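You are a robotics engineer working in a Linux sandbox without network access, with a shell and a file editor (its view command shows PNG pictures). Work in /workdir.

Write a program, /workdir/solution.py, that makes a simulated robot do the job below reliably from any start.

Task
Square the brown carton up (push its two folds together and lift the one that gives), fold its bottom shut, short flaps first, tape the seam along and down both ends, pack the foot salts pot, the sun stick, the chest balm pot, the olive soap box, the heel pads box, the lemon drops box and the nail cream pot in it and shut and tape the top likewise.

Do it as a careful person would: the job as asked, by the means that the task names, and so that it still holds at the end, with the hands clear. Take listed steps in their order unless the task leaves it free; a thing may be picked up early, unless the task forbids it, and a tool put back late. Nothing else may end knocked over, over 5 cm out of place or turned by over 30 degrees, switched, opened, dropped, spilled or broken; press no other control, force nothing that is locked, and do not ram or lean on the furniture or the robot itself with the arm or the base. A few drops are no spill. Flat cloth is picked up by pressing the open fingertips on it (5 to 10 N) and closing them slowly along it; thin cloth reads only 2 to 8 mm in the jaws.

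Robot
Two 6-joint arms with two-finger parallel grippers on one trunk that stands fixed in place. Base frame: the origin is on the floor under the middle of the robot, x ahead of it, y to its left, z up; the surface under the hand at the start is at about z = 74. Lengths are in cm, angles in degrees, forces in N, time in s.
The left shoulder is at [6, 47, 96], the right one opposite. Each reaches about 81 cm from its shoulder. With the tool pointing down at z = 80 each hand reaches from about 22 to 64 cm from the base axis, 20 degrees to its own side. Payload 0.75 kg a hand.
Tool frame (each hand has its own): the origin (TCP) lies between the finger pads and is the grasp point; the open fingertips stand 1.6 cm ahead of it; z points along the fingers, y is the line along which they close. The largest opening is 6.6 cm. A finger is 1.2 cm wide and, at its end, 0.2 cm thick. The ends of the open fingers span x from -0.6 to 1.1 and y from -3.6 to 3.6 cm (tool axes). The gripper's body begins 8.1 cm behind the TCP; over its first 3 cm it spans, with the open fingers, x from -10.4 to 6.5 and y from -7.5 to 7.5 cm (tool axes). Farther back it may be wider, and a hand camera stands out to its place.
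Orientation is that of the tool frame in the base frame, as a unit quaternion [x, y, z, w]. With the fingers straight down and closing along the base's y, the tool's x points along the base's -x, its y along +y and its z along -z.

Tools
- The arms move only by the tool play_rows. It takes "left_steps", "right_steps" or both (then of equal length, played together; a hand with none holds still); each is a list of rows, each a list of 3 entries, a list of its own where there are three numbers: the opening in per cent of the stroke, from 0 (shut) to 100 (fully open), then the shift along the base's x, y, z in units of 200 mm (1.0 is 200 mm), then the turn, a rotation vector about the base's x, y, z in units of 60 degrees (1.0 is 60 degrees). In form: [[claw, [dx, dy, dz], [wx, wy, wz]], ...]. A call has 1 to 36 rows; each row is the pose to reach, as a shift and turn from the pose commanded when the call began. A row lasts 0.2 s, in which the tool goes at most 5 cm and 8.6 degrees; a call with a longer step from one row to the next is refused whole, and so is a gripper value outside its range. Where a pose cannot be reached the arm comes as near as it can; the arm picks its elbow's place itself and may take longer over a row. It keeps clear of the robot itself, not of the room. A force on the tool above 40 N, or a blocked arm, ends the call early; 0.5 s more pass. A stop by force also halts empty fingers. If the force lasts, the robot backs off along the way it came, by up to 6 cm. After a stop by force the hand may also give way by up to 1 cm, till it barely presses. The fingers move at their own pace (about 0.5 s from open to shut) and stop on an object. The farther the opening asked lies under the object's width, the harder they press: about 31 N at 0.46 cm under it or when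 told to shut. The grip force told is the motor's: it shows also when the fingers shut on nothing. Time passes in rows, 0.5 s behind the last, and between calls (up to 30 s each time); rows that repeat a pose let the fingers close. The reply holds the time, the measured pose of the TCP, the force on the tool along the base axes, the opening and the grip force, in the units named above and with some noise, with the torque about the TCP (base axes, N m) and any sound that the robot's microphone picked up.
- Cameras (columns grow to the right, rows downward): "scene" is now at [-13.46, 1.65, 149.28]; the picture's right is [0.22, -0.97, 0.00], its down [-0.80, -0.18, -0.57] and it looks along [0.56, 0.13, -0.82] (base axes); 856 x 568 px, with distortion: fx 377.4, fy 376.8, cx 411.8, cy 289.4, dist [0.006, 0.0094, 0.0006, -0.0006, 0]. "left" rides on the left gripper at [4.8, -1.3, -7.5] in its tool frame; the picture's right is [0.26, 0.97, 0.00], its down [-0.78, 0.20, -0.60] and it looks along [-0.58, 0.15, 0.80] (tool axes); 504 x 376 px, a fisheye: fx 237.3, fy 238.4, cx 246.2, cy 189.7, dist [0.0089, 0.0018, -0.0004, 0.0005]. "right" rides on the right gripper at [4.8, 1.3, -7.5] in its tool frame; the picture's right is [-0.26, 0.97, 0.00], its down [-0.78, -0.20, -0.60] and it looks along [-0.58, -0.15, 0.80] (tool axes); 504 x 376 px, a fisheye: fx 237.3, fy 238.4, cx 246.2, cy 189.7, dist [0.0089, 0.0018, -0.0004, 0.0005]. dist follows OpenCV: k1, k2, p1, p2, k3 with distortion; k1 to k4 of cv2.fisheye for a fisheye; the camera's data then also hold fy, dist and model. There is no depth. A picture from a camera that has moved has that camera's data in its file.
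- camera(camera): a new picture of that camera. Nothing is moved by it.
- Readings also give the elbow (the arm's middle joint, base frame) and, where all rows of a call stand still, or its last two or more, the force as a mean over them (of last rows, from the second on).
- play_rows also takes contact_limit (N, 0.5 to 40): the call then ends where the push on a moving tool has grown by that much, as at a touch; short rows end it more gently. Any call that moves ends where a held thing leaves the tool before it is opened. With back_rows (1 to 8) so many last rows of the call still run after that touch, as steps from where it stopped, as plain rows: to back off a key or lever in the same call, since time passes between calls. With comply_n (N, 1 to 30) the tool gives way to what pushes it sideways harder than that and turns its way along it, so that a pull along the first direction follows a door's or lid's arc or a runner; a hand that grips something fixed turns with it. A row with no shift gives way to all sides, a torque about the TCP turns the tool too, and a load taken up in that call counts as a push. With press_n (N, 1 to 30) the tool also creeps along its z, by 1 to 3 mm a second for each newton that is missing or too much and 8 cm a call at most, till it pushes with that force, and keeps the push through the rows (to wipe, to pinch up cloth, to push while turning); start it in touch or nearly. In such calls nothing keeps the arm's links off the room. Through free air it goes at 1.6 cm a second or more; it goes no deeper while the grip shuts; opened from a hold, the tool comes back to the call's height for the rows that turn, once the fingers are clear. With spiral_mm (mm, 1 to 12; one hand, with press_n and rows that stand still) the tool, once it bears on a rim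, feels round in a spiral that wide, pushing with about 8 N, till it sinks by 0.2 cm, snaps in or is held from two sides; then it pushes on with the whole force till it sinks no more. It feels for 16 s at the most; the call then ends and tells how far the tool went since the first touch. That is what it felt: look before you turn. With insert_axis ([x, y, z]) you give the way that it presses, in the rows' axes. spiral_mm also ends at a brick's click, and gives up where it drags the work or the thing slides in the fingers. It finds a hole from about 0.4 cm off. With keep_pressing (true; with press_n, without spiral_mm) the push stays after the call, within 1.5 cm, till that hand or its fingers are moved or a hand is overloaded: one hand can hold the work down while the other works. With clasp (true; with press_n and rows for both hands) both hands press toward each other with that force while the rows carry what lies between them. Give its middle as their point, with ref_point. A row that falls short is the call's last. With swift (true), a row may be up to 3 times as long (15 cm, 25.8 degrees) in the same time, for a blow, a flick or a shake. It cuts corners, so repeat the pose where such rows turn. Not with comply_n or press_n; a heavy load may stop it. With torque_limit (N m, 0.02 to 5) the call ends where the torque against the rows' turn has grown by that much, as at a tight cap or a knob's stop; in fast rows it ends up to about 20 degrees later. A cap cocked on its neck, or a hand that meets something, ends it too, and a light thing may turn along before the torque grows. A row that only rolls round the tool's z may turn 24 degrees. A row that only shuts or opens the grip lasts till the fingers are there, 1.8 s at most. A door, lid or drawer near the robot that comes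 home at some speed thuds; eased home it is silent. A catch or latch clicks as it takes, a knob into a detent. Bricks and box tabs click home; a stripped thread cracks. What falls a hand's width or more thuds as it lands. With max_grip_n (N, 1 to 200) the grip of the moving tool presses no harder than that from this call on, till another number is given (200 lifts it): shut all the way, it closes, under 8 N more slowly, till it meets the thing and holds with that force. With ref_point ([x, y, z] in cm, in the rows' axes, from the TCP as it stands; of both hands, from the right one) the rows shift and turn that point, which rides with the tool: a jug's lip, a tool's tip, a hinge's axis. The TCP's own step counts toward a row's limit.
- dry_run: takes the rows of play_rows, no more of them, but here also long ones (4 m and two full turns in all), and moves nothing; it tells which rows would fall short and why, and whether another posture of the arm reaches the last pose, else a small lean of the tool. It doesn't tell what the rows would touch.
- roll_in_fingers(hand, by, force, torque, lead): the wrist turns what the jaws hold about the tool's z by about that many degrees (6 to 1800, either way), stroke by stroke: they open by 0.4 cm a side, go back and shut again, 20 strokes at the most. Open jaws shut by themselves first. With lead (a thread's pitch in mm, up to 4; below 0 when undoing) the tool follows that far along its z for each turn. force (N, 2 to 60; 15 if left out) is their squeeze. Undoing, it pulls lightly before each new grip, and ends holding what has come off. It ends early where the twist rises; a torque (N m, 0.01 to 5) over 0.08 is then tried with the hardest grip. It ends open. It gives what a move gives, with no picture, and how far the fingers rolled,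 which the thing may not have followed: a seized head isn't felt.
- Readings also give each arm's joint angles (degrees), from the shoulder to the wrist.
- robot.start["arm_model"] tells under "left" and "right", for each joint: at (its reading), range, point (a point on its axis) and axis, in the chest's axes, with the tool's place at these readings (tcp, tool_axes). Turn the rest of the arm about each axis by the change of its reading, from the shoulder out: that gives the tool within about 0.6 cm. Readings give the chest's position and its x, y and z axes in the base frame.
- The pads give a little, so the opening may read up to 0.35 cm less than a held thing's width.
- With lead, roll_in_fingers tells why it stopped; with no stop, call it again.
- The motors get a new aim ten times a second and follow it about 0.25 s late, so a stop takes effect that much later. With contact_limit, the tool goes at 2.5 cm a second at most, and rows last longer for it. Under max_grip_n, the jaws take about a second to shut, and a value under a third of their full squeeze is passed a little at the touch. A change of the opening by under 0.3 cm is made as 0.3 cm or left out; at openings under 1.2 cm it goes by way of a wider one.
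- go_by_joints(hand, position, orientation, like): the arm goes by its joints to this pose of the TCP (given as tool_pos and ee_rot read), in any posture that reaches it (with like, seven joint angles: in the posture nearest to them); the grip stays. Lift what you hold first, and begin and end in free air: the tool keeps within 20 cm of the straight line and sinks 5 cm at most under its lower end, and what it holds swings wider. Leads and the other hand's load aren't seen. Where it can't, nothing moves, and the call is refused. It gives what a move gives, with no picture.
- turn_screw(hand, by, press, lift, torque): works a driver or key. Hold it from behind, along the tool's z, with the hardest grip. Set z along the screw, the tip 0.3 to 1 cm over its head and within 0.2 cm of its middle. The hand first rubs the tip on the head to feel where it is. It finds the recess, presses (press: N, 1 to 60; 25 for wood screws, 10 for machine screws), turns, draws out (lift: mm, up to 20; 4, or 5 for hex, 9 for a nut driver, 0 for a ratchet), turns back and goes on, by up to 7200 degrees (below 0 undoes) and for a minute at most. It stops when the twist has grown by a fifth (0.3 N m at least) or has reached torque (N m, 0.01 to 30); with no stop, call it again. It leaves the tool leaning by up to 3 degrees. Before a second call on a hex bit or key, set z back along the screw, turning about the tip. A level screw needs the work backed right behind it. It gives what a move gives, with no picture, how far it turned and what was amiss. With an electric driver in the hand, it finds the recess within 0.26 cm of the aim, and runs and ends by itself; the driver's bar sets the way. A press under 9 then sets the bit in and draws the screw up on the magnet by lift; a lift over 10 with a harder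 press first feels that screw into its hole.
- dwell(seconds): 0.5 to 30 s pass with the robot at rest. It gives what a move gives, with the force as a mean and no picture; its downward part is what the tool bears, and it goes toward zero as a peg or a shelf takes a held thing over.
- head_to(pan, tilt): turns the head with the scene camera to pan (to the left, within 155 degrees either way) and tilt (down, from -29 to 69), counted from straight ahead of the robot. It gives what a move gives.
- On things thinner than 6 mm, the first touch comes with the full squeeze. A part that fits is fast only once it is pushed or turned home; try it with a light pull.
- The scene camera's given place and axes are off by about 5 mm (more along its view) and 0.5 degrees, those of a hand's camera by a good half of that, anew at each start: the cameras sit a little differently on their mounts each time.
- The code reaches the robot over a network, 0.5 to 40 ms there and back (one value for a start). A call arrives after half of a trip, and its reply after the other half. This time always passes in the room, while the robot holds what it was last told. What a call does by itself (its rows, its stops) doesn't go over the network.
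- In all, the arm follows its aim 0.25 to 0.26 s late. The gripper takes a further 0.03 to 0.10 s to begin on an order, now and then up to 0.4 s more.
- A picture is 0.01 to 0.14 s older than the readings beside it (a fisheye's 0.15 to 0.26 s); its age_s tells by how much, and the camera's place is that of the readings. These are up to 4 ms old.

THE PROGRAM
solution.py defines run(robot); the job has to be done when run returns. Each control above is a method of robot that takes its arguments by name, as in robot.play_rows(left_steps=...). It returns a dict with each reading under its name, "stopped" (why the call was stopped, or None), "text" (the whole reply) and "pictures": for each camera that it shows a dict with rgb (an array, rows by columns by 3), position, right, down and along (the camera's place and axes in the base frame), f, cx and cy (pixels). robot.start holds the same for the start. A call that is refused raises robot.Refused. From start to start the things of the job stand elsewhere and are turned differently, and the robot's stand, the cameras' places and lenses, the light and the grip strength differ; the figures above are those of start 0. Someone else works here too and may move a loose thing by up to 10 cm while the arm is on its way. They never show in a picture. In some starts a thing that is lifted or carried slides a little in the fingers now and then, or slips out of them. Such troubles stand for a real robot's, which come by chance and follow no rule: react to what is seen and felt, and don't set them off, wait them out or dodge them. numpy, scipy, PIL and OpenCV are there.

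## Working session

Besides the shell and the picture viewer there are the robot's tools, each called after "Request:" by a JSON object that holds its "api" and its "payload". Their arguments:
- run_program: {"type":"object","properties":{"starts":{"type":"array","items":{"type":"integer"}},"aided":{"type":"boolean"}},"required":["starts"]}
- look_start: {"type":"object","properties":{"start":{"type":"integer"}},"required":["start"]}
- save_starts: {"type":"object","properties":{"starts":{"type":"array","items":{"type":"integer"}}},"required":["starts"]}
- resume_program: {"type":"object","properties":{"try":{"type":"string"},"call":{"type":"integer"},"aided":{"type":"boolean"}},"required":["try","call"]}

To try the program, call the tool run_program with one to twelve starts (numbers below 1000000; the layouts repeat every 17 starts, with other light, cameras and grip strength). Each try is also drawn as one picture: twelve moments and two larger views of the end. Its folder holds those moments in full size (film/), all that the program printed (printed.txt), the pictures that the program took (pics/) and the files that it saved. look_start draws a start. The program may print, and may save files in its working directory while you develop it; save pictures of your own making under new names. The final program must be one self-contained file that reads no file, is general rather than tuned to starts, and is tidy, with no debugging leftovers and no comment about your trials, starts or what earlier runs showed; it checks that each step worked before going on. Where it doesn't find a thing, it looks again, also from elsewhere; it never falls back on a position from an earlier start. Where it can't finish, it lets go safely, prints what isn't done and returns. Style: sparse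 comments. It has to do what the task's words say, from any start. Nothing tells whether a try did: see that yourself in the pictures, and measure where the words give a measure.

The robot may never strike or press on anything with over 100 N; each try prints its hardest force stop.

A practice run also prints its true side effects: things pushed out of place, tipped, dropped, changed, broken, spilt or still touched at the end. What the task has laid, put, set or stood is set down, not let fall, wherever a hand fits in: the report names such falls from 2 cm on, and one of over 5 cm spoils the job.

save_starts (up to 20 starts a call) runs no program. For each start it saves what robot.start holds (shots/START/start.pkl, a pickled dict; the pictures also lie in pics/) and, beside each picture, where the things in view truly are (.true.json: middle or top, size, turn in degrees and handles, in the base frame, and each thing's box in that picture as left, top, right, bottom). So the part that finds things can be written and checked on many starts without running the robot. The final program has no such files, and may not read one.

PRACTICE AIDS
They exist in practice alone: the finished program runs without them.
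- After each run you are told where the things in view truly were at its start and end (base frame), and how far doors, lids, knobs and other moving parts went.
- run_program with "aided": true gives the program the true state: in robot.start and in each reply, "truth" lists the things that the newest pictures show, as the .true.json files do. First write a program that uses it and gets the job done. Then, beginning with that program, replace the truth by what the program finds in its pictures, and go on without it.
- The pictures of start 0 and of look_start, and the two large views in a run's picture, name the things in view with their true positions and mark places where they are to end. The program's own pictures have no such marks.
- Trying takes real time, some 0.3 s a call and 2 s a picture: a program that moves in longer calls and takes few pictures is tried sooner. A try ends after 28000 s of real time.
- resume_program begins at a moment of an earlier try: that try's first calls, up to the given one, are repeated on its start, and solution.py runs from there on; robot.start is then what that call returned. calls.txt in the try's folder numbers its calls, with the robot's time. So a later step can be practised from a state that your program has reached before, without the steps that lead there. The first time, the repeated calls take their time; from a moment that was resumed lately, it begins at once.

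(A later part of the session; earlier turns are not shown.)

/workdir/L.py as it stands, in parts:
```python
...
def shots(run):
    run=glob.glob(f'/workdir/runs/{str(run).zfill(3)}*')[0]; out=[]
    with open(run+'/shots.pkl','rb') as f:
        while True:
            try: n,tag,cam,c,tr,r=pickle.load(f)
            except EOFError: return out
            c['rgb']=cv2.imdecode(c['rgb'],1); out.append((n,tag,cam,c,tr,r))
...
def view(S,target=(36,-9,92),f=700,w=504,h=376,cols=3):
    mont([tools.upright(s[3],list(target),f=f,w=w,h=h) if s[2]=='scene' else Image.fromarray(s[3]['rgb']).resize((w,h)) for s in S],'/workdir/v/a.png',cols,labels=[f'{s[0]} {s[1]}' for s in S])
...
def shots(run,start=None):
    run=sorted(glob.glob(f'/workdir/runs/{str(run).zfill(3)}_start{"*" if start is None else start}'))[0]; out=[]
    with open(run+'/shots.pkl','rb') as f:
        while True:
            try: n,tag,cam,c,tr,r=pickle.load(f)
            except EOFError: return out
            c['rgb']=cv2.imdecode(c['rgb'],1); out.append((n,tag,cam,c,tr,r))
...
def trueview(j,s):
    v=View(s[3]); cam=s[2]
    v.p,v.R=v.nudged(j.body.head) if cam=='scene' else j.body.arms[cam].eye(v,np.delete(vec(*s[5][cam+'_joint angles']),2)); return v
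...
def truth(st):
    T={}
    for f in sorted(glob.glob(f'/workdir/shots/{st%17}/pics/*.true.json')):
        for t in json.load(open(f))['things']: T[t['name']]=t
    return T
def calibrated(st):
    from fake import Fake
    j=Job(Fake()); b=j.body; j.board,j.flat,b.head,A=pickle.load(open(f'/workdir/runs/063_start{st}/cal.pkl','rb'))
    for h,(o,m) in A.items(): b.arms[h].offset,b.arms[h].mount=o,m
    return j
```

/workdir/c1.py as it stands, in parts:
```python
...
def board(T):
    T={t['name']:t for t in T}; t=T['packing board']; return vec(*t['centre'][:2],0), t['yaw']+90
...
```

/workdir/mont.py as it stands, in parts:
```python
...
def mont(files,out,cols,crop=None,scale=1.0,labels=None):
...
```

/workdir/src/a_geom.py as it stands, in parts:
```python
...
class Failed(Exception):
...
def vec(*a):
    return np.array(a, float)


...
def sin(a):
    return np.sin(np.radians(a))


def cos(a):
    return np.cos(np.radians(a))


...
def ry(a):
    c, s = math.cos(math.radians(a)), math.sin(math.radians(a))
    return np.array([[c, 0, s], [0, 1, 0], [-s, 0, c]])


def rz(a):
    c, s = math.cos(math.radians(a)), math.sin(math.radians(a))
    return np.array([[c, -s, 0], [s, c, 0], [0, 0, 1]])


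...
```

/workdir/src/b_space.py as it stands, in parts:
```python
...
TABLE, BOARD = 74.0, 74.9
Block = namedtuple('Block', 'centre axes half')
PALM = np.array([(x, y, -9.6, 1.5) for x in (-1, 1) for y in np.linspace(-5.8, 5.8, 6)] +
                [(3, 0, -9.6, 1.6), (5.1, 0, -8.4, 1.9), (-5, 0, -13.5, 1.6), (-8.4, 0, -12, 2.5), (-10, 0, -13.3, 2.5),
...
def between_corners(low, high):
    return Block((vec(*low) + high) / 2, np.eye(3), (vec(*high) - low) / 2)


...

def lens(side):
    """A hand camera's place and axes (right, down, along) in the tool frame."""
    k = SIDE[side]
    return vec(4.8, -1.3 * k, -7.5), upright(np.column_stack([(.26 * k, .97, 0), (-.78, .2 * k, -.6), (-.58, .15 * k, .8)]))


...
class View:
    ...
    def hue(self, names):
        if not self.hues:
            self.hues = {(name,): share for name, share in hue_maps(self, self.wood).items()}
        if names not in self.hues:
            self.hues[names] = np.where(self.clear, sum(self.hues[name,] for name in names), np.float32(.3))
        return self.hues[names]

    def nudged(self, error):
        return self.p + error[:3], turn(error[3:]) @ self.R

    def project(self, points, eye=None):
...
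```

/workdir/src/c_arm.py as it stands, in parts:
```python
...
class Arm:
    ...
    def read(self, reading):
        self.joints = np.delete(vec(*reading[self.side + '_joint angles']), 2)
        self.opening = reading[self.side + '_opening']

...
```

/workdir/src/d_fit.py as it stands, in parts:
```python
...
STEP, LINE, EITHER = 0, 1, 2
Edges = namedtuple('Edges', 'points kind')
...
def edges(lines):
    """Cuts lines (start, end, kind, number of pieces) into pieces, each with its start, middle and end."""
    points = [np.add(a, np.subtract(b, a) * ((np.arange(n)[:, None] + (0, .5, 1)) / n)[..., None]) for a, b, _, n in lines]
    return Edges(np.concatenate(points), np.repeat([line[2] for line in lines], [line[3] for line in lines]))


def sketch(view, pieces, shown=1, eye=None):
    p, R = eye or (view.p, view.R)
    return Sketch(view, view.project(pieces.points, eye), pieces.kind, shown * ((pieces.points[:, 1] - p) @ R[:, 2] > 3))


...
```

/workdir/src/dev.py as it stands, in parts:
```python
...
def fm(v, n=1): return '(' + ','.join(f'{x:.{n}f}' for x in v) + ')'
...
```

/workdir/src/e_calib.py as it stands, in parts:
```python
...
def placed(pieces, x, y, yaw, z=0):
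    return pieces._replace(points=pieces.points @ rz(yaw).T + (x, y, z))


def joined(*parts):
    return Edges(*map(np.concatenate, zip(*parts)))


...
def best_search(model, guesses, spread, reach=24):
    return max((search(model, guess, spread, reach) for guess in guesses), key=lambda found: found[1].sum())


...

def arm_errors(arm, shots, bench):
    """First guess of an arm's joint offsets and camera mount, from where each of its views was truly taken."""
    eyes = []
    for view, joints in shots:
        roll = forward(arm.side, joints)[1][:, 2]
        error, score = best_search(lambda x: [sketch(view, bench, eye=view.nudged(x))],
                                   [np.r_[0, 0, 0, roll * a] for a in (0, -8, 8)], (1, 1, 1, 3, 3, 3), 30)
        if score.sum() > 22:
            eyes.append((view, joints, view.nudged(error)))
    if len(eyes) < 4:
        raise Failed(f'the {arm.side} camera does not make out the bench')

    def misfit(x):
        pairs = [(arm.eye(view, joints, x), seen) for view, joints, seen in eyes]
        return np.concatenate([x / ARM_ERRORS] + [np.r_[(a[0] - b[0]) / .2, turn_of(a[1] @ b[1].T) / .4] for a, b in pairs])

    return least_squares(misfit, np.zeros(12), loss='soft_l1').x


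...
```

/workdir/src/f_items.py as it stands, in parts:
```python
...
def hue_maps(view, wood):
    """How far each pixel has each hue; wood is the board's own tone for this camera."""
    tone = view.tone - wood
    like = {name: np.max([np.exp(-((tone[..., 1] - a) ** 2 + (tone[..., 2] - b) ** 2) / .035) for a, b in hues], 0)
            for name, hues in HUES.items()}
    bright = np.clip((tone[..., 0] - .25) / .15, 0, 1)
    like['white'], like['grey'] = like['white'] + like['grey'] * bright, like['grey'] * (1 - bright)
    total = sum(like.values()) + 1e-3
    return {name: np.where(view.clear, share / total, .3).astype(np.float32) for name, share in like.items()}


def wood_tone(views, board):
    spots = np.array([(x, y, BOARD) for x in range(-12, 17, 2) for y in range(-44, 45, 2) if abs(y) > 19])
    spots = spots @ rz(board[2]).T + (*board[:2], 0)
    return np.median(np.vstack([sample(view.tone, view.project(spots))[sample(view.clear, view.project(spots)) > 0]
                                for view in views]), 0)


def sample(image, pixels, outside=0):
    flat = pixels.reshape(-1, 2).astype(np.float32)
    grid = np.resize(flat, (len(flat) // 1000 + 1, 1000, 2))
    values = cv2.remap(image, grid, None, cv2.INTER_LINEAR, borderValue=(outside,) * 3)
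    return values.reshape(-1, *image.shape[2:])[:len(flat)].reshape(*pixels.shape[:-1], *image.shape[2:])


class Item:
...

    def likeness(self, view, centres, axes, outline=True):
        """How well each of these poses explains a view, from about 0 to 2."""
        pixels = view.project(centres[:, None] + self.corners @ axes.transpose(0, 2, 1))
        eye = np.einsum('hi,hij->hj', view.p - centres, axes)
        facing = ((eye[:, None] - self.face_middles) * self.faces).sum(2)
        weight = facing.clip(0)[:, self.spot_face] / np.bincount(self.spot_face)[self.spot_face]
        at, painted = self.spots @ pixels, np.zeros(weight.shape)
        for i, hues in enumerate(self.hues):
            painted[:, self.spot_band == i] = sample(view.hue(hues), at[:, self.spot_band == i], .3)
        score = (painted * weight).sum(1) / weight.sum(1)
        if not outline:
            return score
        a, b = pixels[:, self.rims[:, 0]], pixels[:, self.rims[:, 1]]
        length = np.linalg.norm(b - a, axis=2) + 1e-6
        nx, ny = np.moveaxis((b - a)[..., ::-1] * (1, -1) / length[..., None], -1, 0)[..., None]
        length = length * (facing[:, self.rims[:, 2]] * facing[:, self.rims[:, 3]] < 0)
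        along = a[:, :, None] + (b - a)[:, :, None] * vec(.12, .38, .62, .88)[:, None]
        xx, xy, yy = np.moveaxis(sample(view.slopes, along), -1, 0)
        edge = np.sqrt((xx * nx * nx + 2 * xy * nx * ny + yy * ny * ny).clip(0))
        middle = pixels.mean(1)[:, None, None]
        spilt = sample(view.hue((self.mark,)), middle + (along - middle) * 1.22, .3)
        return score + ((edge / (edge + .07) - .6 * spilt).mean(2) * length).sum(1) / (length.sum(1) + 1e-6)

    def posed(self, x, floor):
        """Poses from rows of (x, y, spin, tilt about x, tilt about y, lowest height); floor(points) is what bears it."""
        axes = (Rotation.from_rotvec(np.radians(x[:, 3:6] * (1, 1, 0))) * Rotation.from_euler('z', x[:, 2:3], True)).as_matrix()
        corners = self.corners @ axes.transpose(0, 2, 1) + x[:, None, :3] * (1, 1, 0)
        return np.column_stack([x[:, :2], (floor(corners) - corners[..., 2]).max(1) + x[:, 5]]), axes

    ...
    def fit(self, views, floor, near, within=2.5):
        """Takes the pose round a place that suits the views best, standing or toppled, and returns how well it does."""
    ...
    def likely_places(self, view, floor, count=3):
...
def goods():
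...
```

```bash
cd /workdir && cat c8.py c11.py lib0.py | head -200; ls old runs | head -120; cat runs/061_start3/solution.py | tail -70
```

```text
from L import *
def card(x,w,h,lean,z0=74):
    top=vec(h*sin(lean),0,z0+h*cos(lean)); bot=vec(0,0,z0); s=w/2*Y
    return placed(edges([(bot-s,bot+s,STEP,12),(top-s,top+s,STEP,12),(bot-s,top-s,STEP,9),(bot+s,top+s,STEP,9)]),*x)
j=calibrated(3); S=shots(63,3); v=trueview(j,S[0])
B=v.on_level(np.array([(790,502),(1045,506)])/2,74); print(B)
for lean in (10,20,30):
    n=vec(cos(lean),0,-sin(lean)); d=v.rays(np.array([(790,307),(1069,311)])/2); print(lean,v.p+d*(((B.mean(0)-v.p)@n)/(d@n))[:,None])
ims=[]
for st in (3,2,13,10):
    j=calibrated(st); S=shots(63,st); V=[trueview(j,s) for s in S]; v=V[0]
    x,sc=best_search(lambda x:[sketch(v,card(x,42,29.7,30))],[(a,b,0) for a in (60,66,72) for b in range(-20,21,8)],(4,4,8),30)
    U=[v]+V[15:]; g=np.r_[x,42,29.7,30,74]
    y,sc=search(lambda y:[sketch(u,card(y[:3],*y[3:])) for u in U],g,(1,1,2,1,2,5,.3),20); print(st,x,y,sc.sum())
    ims+=[draw(sketch(u,card(y[:3],*y[3:]))).crop((l,t,l+504,t+376)) for u,l,t in ((v,180,40),(V[17],0,0),(V[20],0,0))]
mont(ims,'v/a.png',6,scale=.66)
from c9 import *
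def ring(x,y,z,r,n,kind=STEP):
    a=(np.arange(n)[:,None]+(0,.5,1))*360/n; return Edges(np.stack([x+r*cos(a),y+r*sin(a),z+0*a],-1),np.full(n,kind))
def gun(g):
    cx,cy,r1,z1,r2,z2,ox,oy,oz,ro,h0,h1,hy0,hy1,hz=g
    return joined(ring(cx,cy,z1,r1,14),ring(cx,cy,z2,r2,12,EITHER),ring(ox,oy,oz,ro,6),edges([((h0,hy0,hz),(h1,hy0,hz),STEP,5),((h0,hy1,hz),(h1,hy1,hz),STEP,5),((h0,hy0,hz),(h0,hy1,hz),STEP,1),((h1,hy0,hz),(h1,hy1,hz),STEP,1)]))
G0=vec(3.7,1.2,5.2,80.3,3.7,80.4,14.2,-5,80.5,1.15,-15.3,-3.3,-2.8,-.7,79.6); ims=[]
for st,G in ((3,(43.4,-45.0,2)),(13,(38.1,-41.4,0)),(2,(38.9,-45.5,0)),(10,(43.6,-37.8,1)),(16,(43.9,-45.5,0)),(0,(43.4,-42.7,0))):
    j,S,V,floor,T,off=setup(st); c=off((G[0],G[1],0)); U=[V[0]]+V[8:15]+V[18:]
    for v in U: v.clear=np.maximum(v.clear,cv2.circle(np.zeros_like(v.clear),tuple(v.project(c+(14.2,-5,80)).astype(int)),int(600/np.linalg.norm(v.p-c-(14,-5,80))),1,-1))
    m=lambda g:[sketch(v,placed(gun(g),c[0],c[1],j.board[2])) for v in U]
    g,sc=refine(m,G0,G0,np.full(15,.4),6); print(st,g,sc.sum())
    if st in (3,13): ims+=[draw(d,scale=2).crop(b) for d,b in ((m(g)[0],(950,450,1450,800)),(m(g)[-3],(0,0,700,500)),(m(g)[-2],(0,0,600,350)))]
mont(ims,'v/a.png',3)
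import numpy as np, cv2, math, pickle
from scipy.spatial.transform import Rotation as Rot
np.set_printoptions(precision=2, suppress=True, linewidth=160)
A = lambda *a: np.array(a, float)
def unit(v):
    v = np.asarray(v, float); return v / np.linalg.norm(v)
def frame(z, y):
    z = unit(z); y = np.asarray(y, float); y = unit(y - z * (y @ z))
    return np.column_stack([np.cross(y, z), y, z])
def rot(axis, deg):
    return Rot.from_rotvec(unit(axis) * math.radians(deg)).as_matrix()
DOWN = frame([0, 0, -1], [0, 1, 0])
class Bot:
    def __init__(s, robot):
        s.r = robot; s.last = robot.start
        s.cmd = {h: s.pose(h) for h in ('left', 'right')}
        s.grip = {h: min(100, s.last[h + '_opening'] / 6.59 * 100) for h in ('left', 'right')}
        if RESUME: s.cmd = {h: (np.array(p), np.array(R)) for h, (p, R) in RESUME[0].items()}; s.grip = RESUME[1]
    def pose(s, h):
        return np.array(s.last[h + '_tool_pos']), Rot.from_quat(s.last[h + '_ee_rot']).as_matrix()
    def path(s, h, way, v, w):
        p, R = s.cmd[h]; g = s.grip[h]; out = []
        for q, Q, gg in way:
            q = p if q is None else np.asarray(q, float); Q = R if Q is None else Q; gg = g if gg is None else gg
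            rv = Rot.from_matrix(Q @ R.T).as_rotvec()
            n = max(1, math.ceil(np.linalg.norm(q - p) / v - 1e-6), math.ceil(math.degrees(np.linalg.norm(rv)) / w - 1e-6))
            for i in range(1, n + 1):
                out.append((p + (q - p) * i / n, Rot.from_rotvec(rv * i / n).as_matrix() @ R, gg))
            p, R, g = q, Q, gg
        return out
    def go(s, left=None, right=None, v=3.0, w=8.0, hold=0, **kw):
        P = {h: s.path(h, way, v, w) for h, way in (('left', left), ('right', right)) if way}
        n = max(len(x) for x in P.values()) + hold
        for h in P: P[h] += [P[h][-1]] * (n - len(P[h]))
        for k in range(0, n, 36):
            args = {}
            for h in P:
                p0, R0 = s.cmd[h]
                args[h + '_steps'] = [[float(g), ((p - p0) / 20).tolist(), (Rot.from_matrix(R @ R0.T).as_rotvec() / math.radians(60)).tolist()] for p, R, g in P[h][k:k + 36]]
            s.last = s.r.play_rows(**args, **kw)
            for h in P:
                p, R, g = P[h][k:k + 36][-1]
                s.cmd[h] = (p, R); s.grip[h] = g
            if s.last['stopped']:
                print('STOP', s.last['stopped'][:90])
                for h in SIDE: s.cmd[h] = s.pose(h)
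            with open('log.pkl', 'ab') as f: pickle.dump((dict(s.cmd), {k: v for k, v in s.last.items() if k not in ('pictures', 'text')}, dict(s.grip)), f)
            if s.last['stopped']: break
        return s.last
    def pic(s, c):
        s.last = {**s.last, **s.r.camera(camera=c)}
        return s.last['pictures'][c]
SIDE = {'left': 1, 'right': -1}
def Ry(a): return rot([0, 1, 0], a)
def Rz(a): return rot([0, 0, 1], a)
def Rx(a): return rot([1, 0, 0], a)
def ik(h, p, R, flip=False):
    w = np.asarray(p, float) - 20 * R[:, 2] - A(6, 47 * SIDE[h], 96)
    q0 = math.degrees(math.atan2(w[1], w[0])); r = math.hypot(w[0], w[1]); d = np.linalg.norm(w)
    L1, L2 = 30.585, 30.0
    c = (d * d - L1 * L1 - L2 * L2) / (2 * L1 * L2)
    if c > 1: return None
    e = math.acos(max(-1, c))
    a = math.atan2(r, w[2]) - math.atan2(L2 * math.sin(e), L1 + L2 * math.cos(e))
    q1 = math.degrees(a) - 11.22; q2 = math.degrees(e) + 11.22
    M = (Rz(q0) @ Ry(q1 + q2)).T @ R
    q4 = math.degrees(math.acos(np.clip(M[2, 2], -1, 1)))
    q3 = math.degrees(math.atan2(M[1, 2], M[0, 2])); q5 = math.degrees(math.atan2(M[2, 1], -M[2, 0]))
    if flip: q3, q4, q5 = (q3 + 360) % 360 - 180, -q4, (q5 + 360) % 360 - 180
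    k = -SIDE[h]
    return A(k * q0, q1, q2, k * q3, q4, k * q5)
LO = A(-175, -104, 2, -175, -105, -175); HI = A(175, 70, 178, 175, 126, 175)
def margin(q):
    return -99 if q is None else min((q - LO).min(), (HI - q).min(), q[2] - 14)
def camframe(h):
    k = SIDE[h]
    return A(4.8, -1.3 * k, -7.5), np.column_stack([unit([.26 * k, .97, 0]), unit([-.78, .2 * k, -.6]), unit([-.58, .15 * k, .8])])
def project(c, P):
    P = np.atleast_2d(np.asarray(P, float)) - c['position']
    x, y, z = P @ c['right'], P @ c['down'], P @ c['along']
    k = c['dist']
    if c['model'] == 'fisheye':
        r = np.hypot(x, y) + 1e-9; t = np.arctan2(r, z); t2 = t * t
        s = t * (1 + t2 * (k[0] + t2 * (k[1] + t2 * (k[2] + t2 * k[3])))) / r
        u, v = x * s, y * s
    else:
        x, y = x / z, y / z; r2 = x * x + y * y
        s = 1 + r2 * (k[0] + r2 * (k[1] + r2 * k[4]))
        u = x * s + 2 * k[2] * x * y + k[3] * (r2 + 2 * x * x); v = y * s + k[2] * (r2 + 2 * y * y) + 2 * k[3] * x * y
    return np.stack([c['f'] * u + c['cx'], c['fy'] * v + c['cy']], -1)
def rays(c, uv):
    uv = np.atleast_2d(np.asarray(uv, float)).reshape(-1, 1, 2)
    K = np.array([[c['f'], 0, c['cx']], [0, c['fy'], c['cy']], [0, 0, 1]])
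    if c['model'] == 'fisheye': n = cv2.fisheye.undistortPoints(uv, K, np.asarray(c['dist'], float))[:, 0]
    else: n = cv2.undistortPoints(uv, K, np.asarray(c['dist'], float))[:, 0]
    d = n[:, :1] * c['right'] + n[:, 1:] * c['down'] + c['along']
    return d / np.linalg.norm(d, axis=1, keepdims=True)
def on_z(c, uv, z):
    d = rays(c, uv)
    return c['position'] + d * ((z - c['position'][2]) / d[:, 2:3])
def truth(b):
    return {t['name'].replace('brown carton ', ''): t for t in b.last.get('truth', [])}
def ang(b):
    T = truth(b)
    for n in ('left wall', 'right wall'):
        if n in T: return T[n]['now']
    return 180 - T['back wall']['now'] if 'back wall' in T else -1
def fm(v, n=1): return '(' + ','.join(f'{x:.{n}f}' for x in v) + ')'
def say(b, tag='', hs=('left', 'right')):
    L = b.last; s = f"[{tag}] t{L['time_s']}"
    for h in hs:
        s += f" {h[0]}:d{fm(b.pose(h)[0]-b.cmd[h][0])} F{fm(L[h+'_ft_force'],0)} o{L[h+'_opening']:.1f}"
    T = truth(b)
    s += f' | a={ang(b):.0f} ' + ' '.join(f"{''.join(w[0] for w in n.split()[:2])}={t['now']:.0f}" for n, t in sorted(T.items()) if 'flap' in n and abs(t['now']) > 1.5)
    if 'brown carton' in T: t = T['brown carton']; s += f" C{t['centre']} y{t['yaw']} t{t['tilt']}"
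    for k in L:
        if 'sound' in k or 'hear' in k: s += f' {k}:{L[k]}'
    print(s)
def fk(h, q):
    k = -SIDE[h]
    R0 = Rz(k * q[0]); R1 = R0 @ Ry(q[1]); R2 = R1 @ Ry(q[2]); R3 = R2 @ Rz(k * q[3]); R4 = R3 @ Ry(q[4]); R5 = R4 @ Rz(k * q[5])
    s = A(6, 47 * SIDE[h], 96); e = s + R1 @ A(5.955, 0, 30); w = e + 30 * R2[:, 2]; p = w + 20 * R5[:, 2]
    ax = [k * R0[:, 2], R0[:, 1], R0[:, 1], k * R2[:, 2], R3[:, 1], k * R4[:, 2]]
    J = np.array([np.r_[np.cross(a, p - o) / 100, a] for a, o in zip(ax, (s, s, e, w, w, w))]).T
    return p, R5, J, e, w
def tcp(tip,R): return np.array(tip,float)-1.6*R[:,2]
def lookat(h,eye,target,up=(0,0,1)):
    cp,C=camframe(h); a=unit(np.array(target,float)-eye); r=unit(np.cross(a,up)); W=np.column_stack([r,np.cross(a,r),a])
    U,_,Vt=np.linalg.svd(W@C.T); R=U@Vt
    return np.array(eye,float)-R@cp,R
def gunsay(b,tag):
    T=truth(b)
    s=f"[{tag}] t{b.last['time_s']} d{fm(b.pose('right')[0]-b.cmd['right'][0])} F{fm(b.last['right_ft_force'],0)} M{fm(b.last['right_wrist_torque'],2)} o{b.last['right_opening']:.2f} g{b.last['right_grip_force']:.0f}"
    for n,t in T.items():
        if 'tape' in n: s+=' '+str({k:v for k,v in t.items() if k not in('box',)})
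    print(s)
def gunframe(t,lean):
    t=unit(t); l=math.radians(lean); z=A(0,0,1)
    u=-(z*math.cos(l)+t*math.sin(l)); v=z*math.sin(l)-t*math.cos(l)
    return np.column_stack([u,v,np.cross(u,v)])
def guntrue(b,sg=1):
    t=truth(b)['red tape gun']; p,R=b.pose('right'); h=A(*t['handles'][0]); d=A(*t['centre'])-h
    v=R[:,1]*sg; u=unit(d-(d@v)*v); G=np.column_stack([u,v,np.cross(u,v)])
    return h+23.5*u-3.3*v,G
def flaps(b):
    return ' '.join(f"{''.join(w[0] for w in n.split()[:2])}={t['now']:.0f}" for n,t in sorted(truth(b).items()) if 'flap' in n)
def joints(b,h): return np.delete(A(*b.last[h+'_joint angles']),2)
def jway(b,h,*poses,n=24):
    q=ik(h,*b.cmd[h]); q=joints(b,h) if q is None else q; out=[]
    for p,R,g in poses:
        q1=ik(h,p,R); assert margin(q1)>0,(h,p,q1)
        m=max(1,math.ceil(np.abs(q1-q).max()/4))
        out+=[(*fk(h,q+(q1-q)*i/m)[:2],g) for i in range(1,m+1)]; q=q1
    return out
def chk(h,way,tag=''):
    Q=[ik(h,p,R) for p,R,g in way]
    if any(q is None for q in Q): print(tag,h,'UNREACHABLE',[i for i,q in enumerate(Q) if q is None]); return
    Q=np.array(Q); print(tag,h,'min',fm(Q.min(0),0),'max',fm(Q.max(0),0))
Z=A(0,0,1)
def tbox(b):
    T=truth(b); P={k:A(*T[k+' bottom flap']['pivot']) for k in ('left','right','front','back') if k+' bottom flap' in T}
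    if 'left' in P and 'right' in P: c=(P['left']+P['right'])/2; n=unit(P['left']-P['right'])
    else:
        c=(P['front']+P['back'])/2; n=unit(np.cross(Z,P['back']-P['front']))
    return A(c[0],c[1],92.2),unit(n*A(1,1,0))
def yawn(yaw): return A(-math.sin(math.radians(yaw)),math.cos(math.radians(yaw)),0)
def strad(c,n,h,i,up,s,rho,w,far=0,sig=26):
    m=np.cross(n,Z)*(-1 if far else 1); f=-1 if far else 1
    k=SIDE[h]; g=math.radians(sig); p=math.radians(rho)
    z=-k*n*math.cos(g)-Z*math.sin(g); u=-k*n*math.sin(g)+Z*math.cos(g)
old:
e1.py
k1.py
k10.py
k11.py
k12.py
k13.py
k14.py
k2.py
k3.py
k4.py
k5.py
k6.py
k7.py
k8.py
k9.py
kin.py
mk.py
res.txt
src61
sv.py

runs:
002_start0
003_start0
004_start0
005_start0
006_start3
007_start3
008_start3
009_start3
010_start3
011_start3
012_start3
013_start3
014_start3
015_start3
016_start3
017_start3
018_start0
019_start0
020_start0
021_start0
022_start3
023_start3
024_start3
025_start3
026_start3
027_start3
028_start3
029_start3
030_start3
031_start3
032_start3
033_start3
034_start3
035_start3
036_start3
037_start3
038_start3
039_start3
040_start3
041_start3
042_start3
043_start3
044_start3
045_start3
046_start3
047_start3
048_start3
049_start3
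049_start5
050_start3
051_start3
052_start3
053_start3
054_start3
055_start3
056_start3
057_start3
058_start3
059_start3
060_start3
061_start3
062_start3
062_start5
062_start8
063_start0
063_start10
063_start13
063_start16
063_start2
063_start3
063_start7
063_start9
        return o
    pickle.dump((r.n, flat(obj)), open(f'ck_{name}.pkl', 'wb')); b.robot = r
def restore(blob, robot):
    def un(o):
        if isinstance(o, tuple) and len(o) == 2 and isinstance(o[0], str) and o[0][:1] == '#':
            if o[0] == '#Pose': return Pose(*[un(x) for x in o[1]])
            x = object.__new__(globals()[o[0][1:]]); x.__dict__.update({k: un(v) for k, v in o[1].items()}); return x
        if isinstance(o, dict): return {k: un(v) for k, v in o.items()}
        if isinstance(o, (list, tuple)): return type(o)(un(x) for x in o)
        return o
    obj = un(pickle.loads(zlib.decompress(base64.b64decode(blob)))[1])
    b = obj if isinstance(obj, Body) else obj.body
    b.robot = robot; b.left, b.right = b.arms['left'], b.arms['right']
    if b is not obj: obj.left, obj.right = b.left, b.right
    return obj
def flaps(b):
    return ' '.join(f"{''.join(w[0] for w in n.split()[:2])}={t['now']:.0f}" for n, t in sorted(b.robot.T.items()) if 'flap' in n)
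def tbox(b, end='bottom'):
    T = b.robot.T; P = {k: vec(*T[f'{k} {end} flap']['pivot']) for k in ('left', 'right', 'front', 'back') if f'{k} {end} flap' in T}
    if 'left' in P and 'right' in P: c = (P['left'] + P['right']) / 2; n = unit((P['left'] - P['right']) * vec(1, 1, 0))
    else: c = (P['front'] + P['back']) / 2 - .4 * Z; n = unit(np.cross(Z, P['back'] - P['front']))
    return c, n * np.sign(n @ vec(-.5, 1, 0))
def guntrue(b):
    t = b.robot.T['red tape gun']; h = vec(*t['handles'][0]); d = unit(vec(*t['centre']) - h)
    w = unit(np.cross(d, -b.right.R[:, 1])); u = turn(-10.2 * w) @ d; G = np.column_stack([u, np.cross(w, u), w])
    return h + 23.5 * u - 3.3 * G[:, 1], G
STATE=b'eJzNVHtQVFUcvsuygKVRZitgig4JGwgqC0gKnGvLM2ARiAFHamdhF+4q+2AfjlBMm8Qazi0hTiCiTENDPkLE8kHZeHZ2mnASZkBB5SEBLi6GBVSISkB39y6UDIvjf/3+uOee+7vnfN/55vuO1v7zWifMUvFuDJLl8aZclAcLIIdkKeUZcjXkk/ZCpVRl+WSfI85SQ9LeY7tSSn9QSURiSLBI+wyJUAVJtkwjVeT5CTLlSrGfVJOjlgiVSmEeJJcKlOJMuUylVmoy1bAMkizLn5B0lInoX8pgLFYEeYwMeAAmQU4sI9ahCBLLSJZInacQm5fYZQXD4o/pLpNkhEA+n//WDFWWRyymhhnFvE1YSSv/XOFlgB15X5MIm5D2fIpXweXfEQaNF8/wxhCewnfvnRhAWEB60GqWEw6pZdTB5EIRdVSGAhJLCWczE+KlWR5MasJ+Ep1wWwjb5b0V9VH934fi6YcM45x0Jv66+eVEKo3BSFpo71imDhKexbxo0ysbStsb+sELWsNx7+IhFLb2cfCWgXbQzmorMF0dRKcdx+sCdEZEjFW961Z5AzmoKg+ebOwFDwUuw3bnq9DFU54rlzvfRxYsR7lCLJPIsmEU7jpuOJTOeUA67JZLZGrVAhzMOlMMNh2ppGrnDryl2Vy+ONdcyWn0yPXWW0yiDaf7dZl6WrlspURBwbjRHqIcIZapbYhIgbg4f1ciTB8PxUu0SVeO/zkDZMBg7+WbZpFoMXl0/gk1Wen94OVr0oT9pUOocV/rvRfbOkBP7mjPufWDKIofMX31AyPKvn1xWa1DJxoqYR+OOdwHgqZWXqi5cxCtP9Xipds1bJFHB0mmUCKlTOixQ64Sw3cgxzbhm5oD60dSw/BOVJSz98NJcMEn5JcvPZ5O2L9Osb2CMwAMl7knbjaZELPDtFp39gao2PxJwRVvI7r1/ED5R5JBVF3dzVsX0Il8bteFuY73gVRm1em4DYKQyJMthkAPmvCcvLZp0n1Mi80rGzSfXDVXFgtUPgK0SmJKKEbuIo5hbKyN2JWwA/fy1FZ1IR981bHhiUNTqXjfpGGtt88G/V/cr07dcwnHm2WQ7xQ/6xhVjmShmM1uSjMZBdYRzRvB/L55Uw3FlKWUZBP/vZ0IJ0JNLFkYyJUC0o+89ig6/izQb5z8tS14DGBEwnSzYy8FJPyGfewowOClRMa+CYAdPQiz93RaRCHW8Al323q6Fw0nNk5H49H9+Svqm7h6832QH2A1i/didnGM7Fk3WjiAIgQ6h44ZE7ieu//vS4XtaPt9duglnRH4FjY8TOYMgluRqxom7t4CIVviXb5d0wdK4sK7ONNlIHCPary7hrYLsXku9oT/U/LuGohbdMStuSZj8Cxz3Q2h5zlpdF+fSB/ijX+9uNW2DtnsvN01djG4n+CnuMpSrr67uTC0vPHpodGf0ZbzpgbQ1m1NpZ0PTEAt/fqHvf3XUFiR1pT8xx3g/pk0P95tEAgeG0crjF2g2ah0qY7tAyMdrz6XZGgAN4MSfuvSzKaciCZiFs12zD75F9uaonGRwa+loJqrf8ZsI2u2gTXbyJptYM02sGYb/D+zTYhteyN0iduP150Dcb9PZUcm68PxtgPOUyEpMbhiKHh5CjsM3ykfifL6OQ1/W3dCxUJWb+TYzpqNMCOs1VM2PT04P9TAGmoN6aCSa2QiFXVHU1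Md9PsH7gZqoA=='
CALL0=282
FROM='moved'
def boxframe(yaw): return np.column_stack([vec(-sin(yaw),cos(yaw),0),vec(cos(yaw),sin(yaw),0),Z])
def cup(k,c,B,p,sy,g=5,out=0,F=0,j=1):
    n,m,u=B.T; d=k*unit(n+j*m)
    return tip_at(c+k*(11.4*n+j*7.9*m)+(out-2.5+.6*abs(sin(p)))*d,frame(-d*cos(p)-u*sin(p),sy*np.cross(d,u)),g,(-k*F*unit(11.4*n+j*7.9*m),TIP*Z))
def poke(o,c,q,z,lean=20,g=0):
    return tip_at(c+q*o+z*Z,frame(-Z*cos(lean)-o*sin(lean),np.cross(o,Z)),g)
def rollway(cc,yaw,y1,c1,p1=38):
    pts=np.array([(i*11.4,j*7.9,z) for i in (1,-1) for j in (1,-1) for z in (-10.8,7.1)]); way=[]; D=unit(vec(11.4,7.9,0))
    for t in np.linspace(0,1,37):
        r=186*t; Bt=boxframe(yaw+(y1-yaw)*t)@turn(-r*D); ct=cc*(1-t)+c1*t; ct[2]=74.9+2.5-(pts@Bt.T)[:,2].min()
        way.append((ct,Bt,(30 if t<.5 else p1)*cos(r)))
    return way
def run(robot):
    robot=Spy(robot); b=restore(STATE,robot); b.picture('scene')
    def rep(tag):
        b.picture('scene'); t=robot.T.get('brown carton',{}); print(robot.n,tag,[fm(a.p-a.aim.p) for a in (b.left,b.right)],' '.join(f for f in flaps(b).split() if f[1]=='t'),t.get('centre'),t.get('yaw'),t.get('tilt'),*b.sounds); b.sounds=[]
    def both(way,**kw): return b.go(**{h:[w[h] for w in way] for h in SIDE},**kw)
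    if FROM=='moved':
        c,n=tbox(b); yaw=atan(-n[0],n[1]); cc=c-6.5*Z; B=boxframe(yaw)
        W=lambda cc,B,p,**kw:{h:cup(k,cc,B,p,-k,**kw) for h,k in SIDE.items()}
        way=[W(*w,F=8) for w in rollway(cc,yaw,5,vec(38,0,0))]
        b.go(right=shifted(b.right.aim,3*Z),left=shifted(b.left.aim,vec(0,3,4)))
        for h,p in W(cc+12*Z,B,35,out=6).items(): b.swing(h,p,[w[h] for w in way])
        b.go(**W(cc,B,30,out=4)); b.settle('left','right'); both([W(cc,B,30,out=1.5),W(cc,B,30),W(cc,B,30,F=8)],speed=.7,hold=1)
        both(way); rep(180); ct=vec(38,0,81.7); Bt=boxframe(5)@turn(-180*unit(vec(11.4,7.9,0)))
        both([W(ct,Bt,-38,F=8),W(ct,Bt,-38,F=2)],speed=.6); rep('down'); both([W(ct,Bt,-38,g=6.5),W(ct,Bt,-38,g=6.5,out=4.5)],speed=1.5); both([W(ct+14*Z,Bt,-38,g=6.5,out=5)]); rep('free'); save(b,'turned')
    c,n=tbox(b,'top'); m=np.cross(n,Z); m*=np.sign(m[1]); print(c,m)
    P=lambda q,z,**kw:{h:poke(k*m,c,q,z,**kw) for h,k in SIDE.items()}
    if FROM!='opened':
        arc=lambda a,r=6:P(7.7+r*sin(a)-.9*cos(a),.3+r*cos(a)+.5*sin(a),lean=np.interp(a,(0,60),(20,10)))
        for h,p in P(6,12).items(): b.swing(h,p,[arc(0)[h],arc(110)[h]])
        b.settle('left','right'); b.go(**P(5.5,6.3)); b.settle('left','right'); rep('in')
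        for a0,a1 in ((0,15),(15,45),(45,90),(90,120)):
            both([arc(a) for a in np.arange(a0,a1+1,15)],speed=.8,hold=1); rep(a1)
            if a1 in (45,90): both([arc(a) for a in np.arange(a1,-1,-15)]); rep('rest'); both([arc(a) for a in np.arange(0,a1+1,15)])
        both([arc(a) for a in np.arange(a1,29,-15)]); b.go(**P(11,12)); rep('rest'); b.take(robot.dwell(seconds=20)); rep('later'); save(b,'opened')
    b.go(**P(17.5,10,lean=25)); b.go(**P(17.5,1.5,lean=25)); b.settle('left','right')
    for way in ([(13,3)],[(10,5)],[(8,5.8)],[(6,5.5)],[(4.5,4.8)]):
        both([P(*w,lean=25) for w in way],speed=.8,hold=1); rep(way)
        if way[0][0]<9: b.go(**P(13,6,lean=25)); rep('rest')
    b.go(**P(15,12,lean=25)); save(b,'restored')
```

View /workdir/start0/pics/000_scene.png

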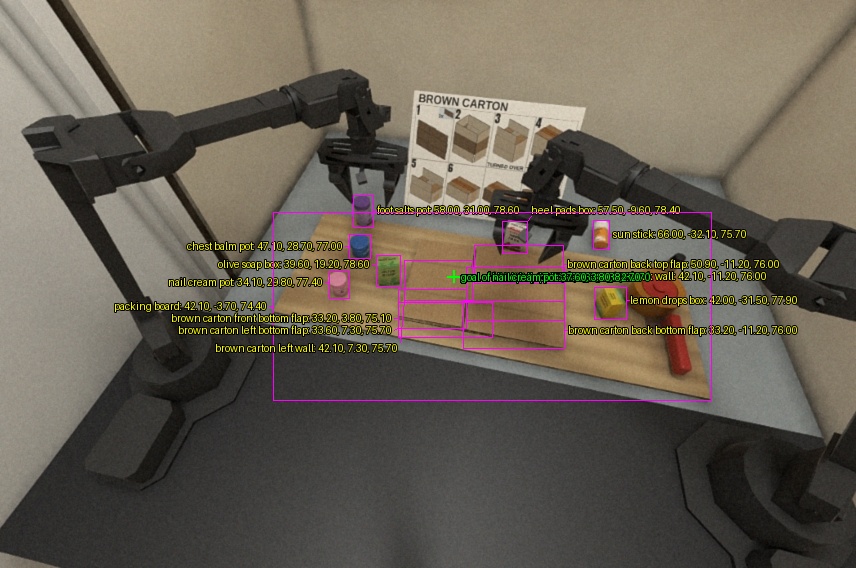

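```bash
cd /workdir && python - <<'E'
import re
s=open('src/f_items.py').read()
a=s.index('    def likeness'); b=s.index('    def posed')
s=s[:a]+'''    def likeness(self, view, centres, axes, outline=True):
        """How well each of these poses explains a view: about 1 for the colour, and as much for the outline."""
        pixels = view.project(centres[:, None] + self.corners @ axes.transpose(0, 2, 1))
        eye = np.einsum('hi,hij->hj', view.p - centres, axes)
        distance = np.linalg.norm(eye, axis=1)
        facing = ((eye[:, None] - self.face_middles) * self.faces).sum(2) / distance[:, None]
        area = facing.clip(0)[:, self.spot_face] / np.bincount(self.spot_face)[self.spot_face]
        at, painted = self.spots @ pixels, np.zeros(area.shape)
        for i, hues in enumerate(self.hues):
            painted[:, self.spot_band == i] = sample(view.hue(hues), at[:, self.spot_band == i], UNSEEN)
        nearness = distance.mean() / distance
        score = ((2 * painted - .9) * area).sum(1) * nearness ** 2 / (self.size[0] * self.size[2])
        if not outline:
            return score
        a, b = pixels[:, self.rims[:, 0]], pixels[:, self.rims[:, 1]]
        length = np.linalg.norm(b - a, axis=2) + 1e-6
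        nx, ny = np.moveaxis((b - a)[..., ::-1] * (1, -1) / length[..., None], -1, 0)[..., None]
        length = length * (facing[:, self.rims[:, 2]] * facing[:, self.rims[:, 3]] < 0)
        along = a[:, :, None] + (b - a)[:, :, None] * vec(.12, .38, .62, .88)[:, None]
        xx, xy, yy = np.moveaxis(sample(view.slopes, along), -1, 0)
        edge = np.sqrt((xx * nx * nx + 2 * xy * nx * ny + yy * ny * ny).clip(0))
        usual = 2 * (self.size[0] + self.size[2]) * view.focal[0] / distance.mean()
        return score + ((2 * edge / (edge + .07) - .5).mean(2) * length).sum(1) / usual

'''+s[b:]
s=s.replace("np.where(view.clear, share / total, .3).astype(np.float32)","(share / total).astype(np.float32)")
open('src/f_items.py','w').write(s)
s=open('src/b_space.py').read()
s=s.replace("np.float32(.3))","np.float32(UNSEEN))").replace("def lens(side):","UNSEEN = .4\n\n\ndef lens(side):")
s=s.replace('''    def nudged(self''','''    def hide(self, *blocks):
        for block in blocks:
            corners = block.centre + (CUBE * block.half) @ block.axes.T
            if ((corners - self.p) @ self.R[:, 2] > 1).all():
                cv2.fillConvexPoly(self.clear, cv2.convexHull(self.project(corners).astype(np.int32)), 0)

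    def nudged(self''')
s=s.replace("PALM = np","CUBE = np.array(list(itertools.product((-1, 1), repeat=3)))\nPALM = np")
open('src/b_space.py','w').write(s)
s=open('src/e_calib.py').read()
s=s.replace('''def arm_errors(''','''def find_sheet(view):
    """The instruction sheet, which leans back behind the board."""
    axes, half = ry(29.4), vec(.2, 21, 15)
    middle = 15 * axes[:, 2] + 74.3 * Z
    a, b, c, d = (middle + axes @ (half * (0, i, k)) for i, k in ((-1, -1), (1, -1), (1, 1), (-1, 1)))
    outline = edges([(a, b, STEP, 12), (b, c, STEP, 9), (c, d, STEP, 12), (d, a, STEP, 9)])
    guesses = [(x, y, 0) for x in (60, 66, 72) for y in range(-20, 21, 8)]
    (x, y, yaw), score = best_search(lambda x: [sketch(view, placed(outline, *x))], guesses, (4, 4, 8), 30)
    if score.mean() < .2:
        raise Failed('the instruction sheet is not to be seen')
    return Block(rz(yaw) @ middle + (x, y, 0), rz(yaw) @ axes, half)


def ring(x, y, z, radius, count, kind):
    a = (np.arange(count)[:, None] + (0, .5, 1)) * 360 / count
    return Edges(np.stack([x + radius * cos(a), y + radius * sin(a), z + 0 * a], -1), np.full(count, kind))


GUN_EDGES = joined(ring(3.75, .95, 80.3, 5.4, 14, STEP), ring(3.75, .95, 80.3, 3.67, 12, EITHER), edges([
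    ((-15.3, -3, 79.3), (-2.7, -3, 79.3), STEP, 6), ((-15.3, -.7, 79.3), (-2.7, -.7, 79.3), STEP, 6),
    ((-15.3, -3, 79.3), (-15.3, -.7, 79.3), STEP, 1), ((-2.7, -3, 79.3), (-2.7, -.7, 79.3), STEP, 1)]))
GUN_PARTS = {'gun handle': ((-15.6, -3.5, 75.5), (-2, -.3, 79.6)), 'gun roll': ((-1.8, -4.6, 75), (9.3, 6.5, 80.5)),
             'gun head': ((8, -6.6, 75), (15.8, 2, 80.6))}


def find_gun(views, near, spread=(3, 3, 5), offsets=(0, -6, 6)):
    guesses = [near + (x, y, 0) for x in offsets for y in offsets]
    gun, score = best_search(lambda x: [sketch(view, placed(GUN_EDGES, *x)) for view in views], guesses, spread)
    return gun if score.mean() > .2 else None


def gun_blocks(gun):
    blocks = {name: between_corners(*corners) for name, corners in GUN_PARTS.items()}
    return {name: Block(rz(gun[2]) @ b.centre + (*gun[:2], 0), rz(gun[2]), b.half) for name, b in blocks.items()}


def arm_errors(''')
open('src/e_calib.py','w').write(s)
E
cat > c9.py <<'E'
from L import *
import time,sys
def outline(im,v,it,col=(0,255,255),scale=1):
    px=(v.project(it.centre+it.corners@it.axes.T)+.5)*scale-.5
    cv2.polylines(im,[cv2.convexHull((px*4).astype(np.int32))],True,col,1,cv2.LINE_AA,2)
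def setup(st):
    j=calibrated(st); S=shots(63,st); V=[trueview(j,s) for s in S]
    for cam in ('scene','left','right'):
        U=[v for v,s in zip(V,S) if s[2]==cam]; w=wood_tone(U[:7],j.board)
        for v in U: v.wood=w
    def floor(P):
        q=(P[...,:2]-j.board[:2])@rz(j.board[2])[:2,:2]; return np.where((np.abs(q[...,0])<17)&(np.abs(q[...,1])<47),BOARD,TABLE)
    T=truth(st); tb=T['packing board']; off=lambda p: np.r_[j.board[:2],0]+rz(j.board[2]-(tb['yaw']+90))@(vec(*p)-vec(*tb['centre'][:2],0))
    return j,S,V,floor,T,off
def one(st):
    j,S,V,floor,T,off=setup(st); v=V[0]; im=cv2.resize(v.rgb,None,fx=2,fy=2,interpolation=cv2.INTER_CUBIC); t0=time.time(); line=''
    gun=find_gun([v],j.board+(2,-39,0)); sh=find_sheet(v); line+=f'{fm(gun)} {fm(sh.centre)}\n'
    for u in V: u.hide(*gun_blocks(gun).values())
    im[cv2.resize(v.clear,None,fx=2,fy=2)==0]//=2
    for it in goods():
        c=off(T[it.name]['centre']); res=[]
        for p in it.likely_places(v,floor): res.append((it.fit([v],floor,p),it.centre,it.axes))
        res.sort(key=lambda r:-r[0]); _,it.centre,it.axes=res[0]; outline(im,v,it,scale=2); e=np.linalg.norm(it.centre-c)
        line+=f" {it.name[:4]} {e:.1f} t{it.tilt:.0f}/{T[it.name]['tilt']} s{fm([r[0] for r in res],1)}"
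    print(st,line,round(time.time()-t0,1)); return Image.fromarray(im[390:750,430:1330])
if __name__=='__main__':
  import multiprocessing as mp
  mont(mp.Pool(8).map(one,(0,2,3,7,9,10,13,16)),'v/a.png',2)
E
nproc; OMP_NUM_THREADS=1 python c9.py
```

```text
2
7 (43.5,-45.9,1.3) (72.6,1.3,87.4)
 foot 2.2 t90/0 s(1.8,1.8,1.5) sun  0.3 t0/0 s(1.2,0.7,0.7) ches 0.9 t63/0 s(2.1,2.1,2.1) oliv 1.0 t79/0 s(1.7,1.6,1.6) heel 0.2 t0/0 s(0.9,0.9,0.6) lemo 0.4 t0/0 s(2.1,2.1,2.1) nail 0.6 t83/0 s(1.8,1.7,0.4) 8.1
10 (44.9,-37.3,1.1) (73.6,-9.2,87.4)
 foot 2.4 t82/0 s(2.0,1.9,1.9) sun  0.1 t0/0 s(1.3,0.7,0.7) ches 1.1 t71/0 s(2.4,2.4,2.4) oliv 0.4 t0/0 s(1.8,1.8,1.7) heel 1.2 t70/75 s(1.8,1.0,0.8) lemo 0.2 t0/0 s(2.2,1.8,1.6) nail 1.0 t89/0 s(2.1,2.0,0.9) 8.6
9 (44.4,-44.6,-0.6) (76.5,-9.4,87.4)
 foot 0.5 t86/89 s(1.8,1.7,1.4) sun  1.9 t62/89 s(1.2,0.8,0.7) ches 0.5 t0/0 s(2.3,2.3,2.3) oliv 1.2 t77/0 s(2.1,2.0,1.9) heel 0.6 t0/0 s(1.2,0.8,0.8) lemo 0.4 t0/0 s(2.2,2.2,2.2) nail 0.2 t0/0 s(2.1,2.1,0.6) 8.5
16 (44.2,-45.5,-0.5) (75.9,-1.9,87.4)
 foot 0.3 t86/89 s(1.9,1.8,1.7) sun  2.9 t36/89 s(1.4,0.7,0.6) ches 0.7 t0/0 s(2.3,2.3,2.1) oliv 1.6 t90/0 s(1.7,1.7,1.7) heel 0.4 t39/0 s(1.6,1.6,1.4) lemo 0.4 t0/0 s(2.4,2.4,2.1) nail 0.4 t81/0 s(2.1,2.1,0.2) 8.7
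0 (44.0,-42.6,-0.9) (74.8,0.9,87.4)
 foot 2.0 t84/0 s(2.0,1.9,1.9) sun  1.3 t77/89 s(1.1,0.7,0.7) ches 1.0 t69/0 s(2.4,2.4,2.4) oliv 2.3 t83/0 s(2.0,1.9,1.9) heel 0.4 t20/0 s(1.5,1.0) lemo 0.5 t0/0 s(2.2,2.2,1.9) nail 0.6 t87/0 s(2.1,2.1,0.5) 9.0
3 (43.7,-44.7,1.4) (73.4,-15.2,87.4)
 foot 1.8 t82/0 s(1.9,1.9,1.8) sun  0.4 t0/0 s(1.3,0.8,0.7) ches 0.8 t20/0 s(2.2,2.2,2.2) oliv 0.2 t0/0 s(1.6,1.6,1.6) heel 0.4 t0/0 s(1.1,1.1,1.1) lemo 0.7 t76/0 s(2.3,2.3,2.3) nail 0.2 t76/0 s(2.0,2.0,2.0) 9.2multiprocessing.pool.RemoteTraceback: 
"""
Traceback (most recent call last):
  File "/workdir/c9.py", line 23, in one
    res.sort(key=lambda r:-r[0]); _,it.centre,it.axes=res[0]; outline(im,v,it,scale=2); e=np.linalg.norm(it.centre-c)
                                                      ~~~^^^
IndexError: list index out of range
"""

The above exception was the direct cause of the following exception:

Traceback (most recent call last):
  File "/workdir/c9.py", line 28, in <module>
    mont(mp.Pool(8).map(one,(0,2,3,7,9,10,13,16)),'v/a.png',2)
         ~~~~~~~~~~~~~~^^^^^^^^^^^^^^^^^^^^^^^^^^
IndexError: list index out of range
```

```bash
cd /workdir && cat > c12.py <<'E'
from c9 import *
def one(st):
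    j,S,V,floor,T,off=setup(st); v=V[0]; line=''; ims=[]
    gun=find_gun([v],j.board+(2,-39,0))
    for u in V: u.hide(*gun_blocks(gun).values())
    for it in goods():
        c=off(T[it.name]['centre'])
        U=[u for u in V[15:] if (np.abs(u.project(c)-u.middle)<(200,140)).all() and sample(u.clear,u.project(c)[None])[0]]
        U=sorted(U,key=lambda u:np.linalg.norm(u.p-c))[:1]
        sc=it.fit([v]+U,floor,c+(1,1,0)); e=np.linalg.norm(it.centre-c)
        line+=f" {it.name[:4]} {e:.1f} t{it.tilt:.0f}/{T[it.name]['tilt']} s{sc:.1f} n{len(U)}"
        for u in ([v]+U+[v])[:2]:
            k=4 if u is v else 2; im=cv2.resize(u.rgb,None,fx=k,fy=k,interpolation=cv2.INTER_CUBIC); outline(im,u,it,scale=k); x,y=u.project(c)*k
            ims.append(Image.fromarray(im).crop((x-90,y-90,x+90,y+90)).resize((130,130)))
    print(st,line); return ims
if __name__=='__main__':
  import multiprocessing as mp
  mont(sum(mp.Pool(2).map(one,(0,2,3,7,9,10,13,16)),[]),'v/a.png',14)
E
OMP_NUM_THREADS=1 python c12.py
```

```text
0  foot 0.3 t0/0 s1.7 n1 sun  0.7 t90/89 s1.1 n1 ches 0.2 t0/0 s2.2 n1 oliv 0.1 t0/0 s1.6 n1 heel 0.4 t0/0 s1.0 n1 lemo 0.6 t0/0 s2.0 n1 nail 0.0 t0/0 s1.9 n1
7  foot 0.3 t0/0 s1.7 n1 sun  0.7 t16/0 s0.8 n1 ches 0.6 t85/0 s1.5 n1 oliv 0.2 t0/0 s1.4 n1 heel 0.3 t0/0 s0.6 n1 lemo 0.2 t0/0 s1.8 n1 nail 1.1 t43/0 s1.5 n1
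10  foot 0.3 t0/0 s1.8 n1 sun  0.1 t0/0 s1.1 n1 ches 0.6 t0/0 s2.2 n1 oliv 0.4 t0/0 s1.5 n1 heel 1.1 t63/75 s1.5 n1 lemo 0.2 t0/0 s2.2 n0 nail 0.4 t0/0 s1.8 n1
13  foot 0.2 t0/0 s1.6 n1 sun  1.0 t49/71 s1.2 n1 ches 0.4 t0/0 s2.1 n1 oliv 0.1 t0/0 s1.5 n1 heel 0.5 t0/0 s1.0 n1 lemo 0.4 t0/0 s2.2 n0 nail 0.2 t0/0 s2.1 n0
2  foot 0.2 t54/55 s1.8 n1 sun  0.3 t0/0 s1.1 n1 ches 0.4 t0/0 s2.2 n1 oliv 0.2 t0/0 s2.1 n0 heel 0.5 t46/52 s1.7 n1 lemo 0.1 t0/0 s2.4 n0 nail 0.7 t62/0 s1.5 n1
3  foot 0.1 t0/0 s1.8 n1 sun  0.1 t0/0 s1.1 n1 ches 0.2 t0/0 s2.0 n1 oliv 0.1 t0/0 s1.5 n1 heel 0.1 t0/0 s1.0 n1 lemo 0.5 t0/0 s2.3 n0 nail 0.2 t0/0 s2.0 n0
9  foot 0.2 t88/89 s1.8 n1 sun  0.3 t89/89 s1.2 n1 ches 0.4 t0/0 s2.2 n1 oliv 0.1 t0/0 s1.8 n1 heel 0.4 t0/0 s1.2 n1 lemo 0.2 t0/0 s1.8 n1 nail 0.2 t0/0 s2.1 n0
16  foot 0.3 t87/89 s1.8 n1 sun  0.2 t89/89 s1.3 n1 ches 0.3 t0/0 s2.2 n1 oliv 0.2 t0/0 s1.6 n1 heel 0.1 t0/0 s1.2 n1 lemo 0.4 t0/0 s2.4 n0 nail 0.1 t0/0 s1.9 n1
```

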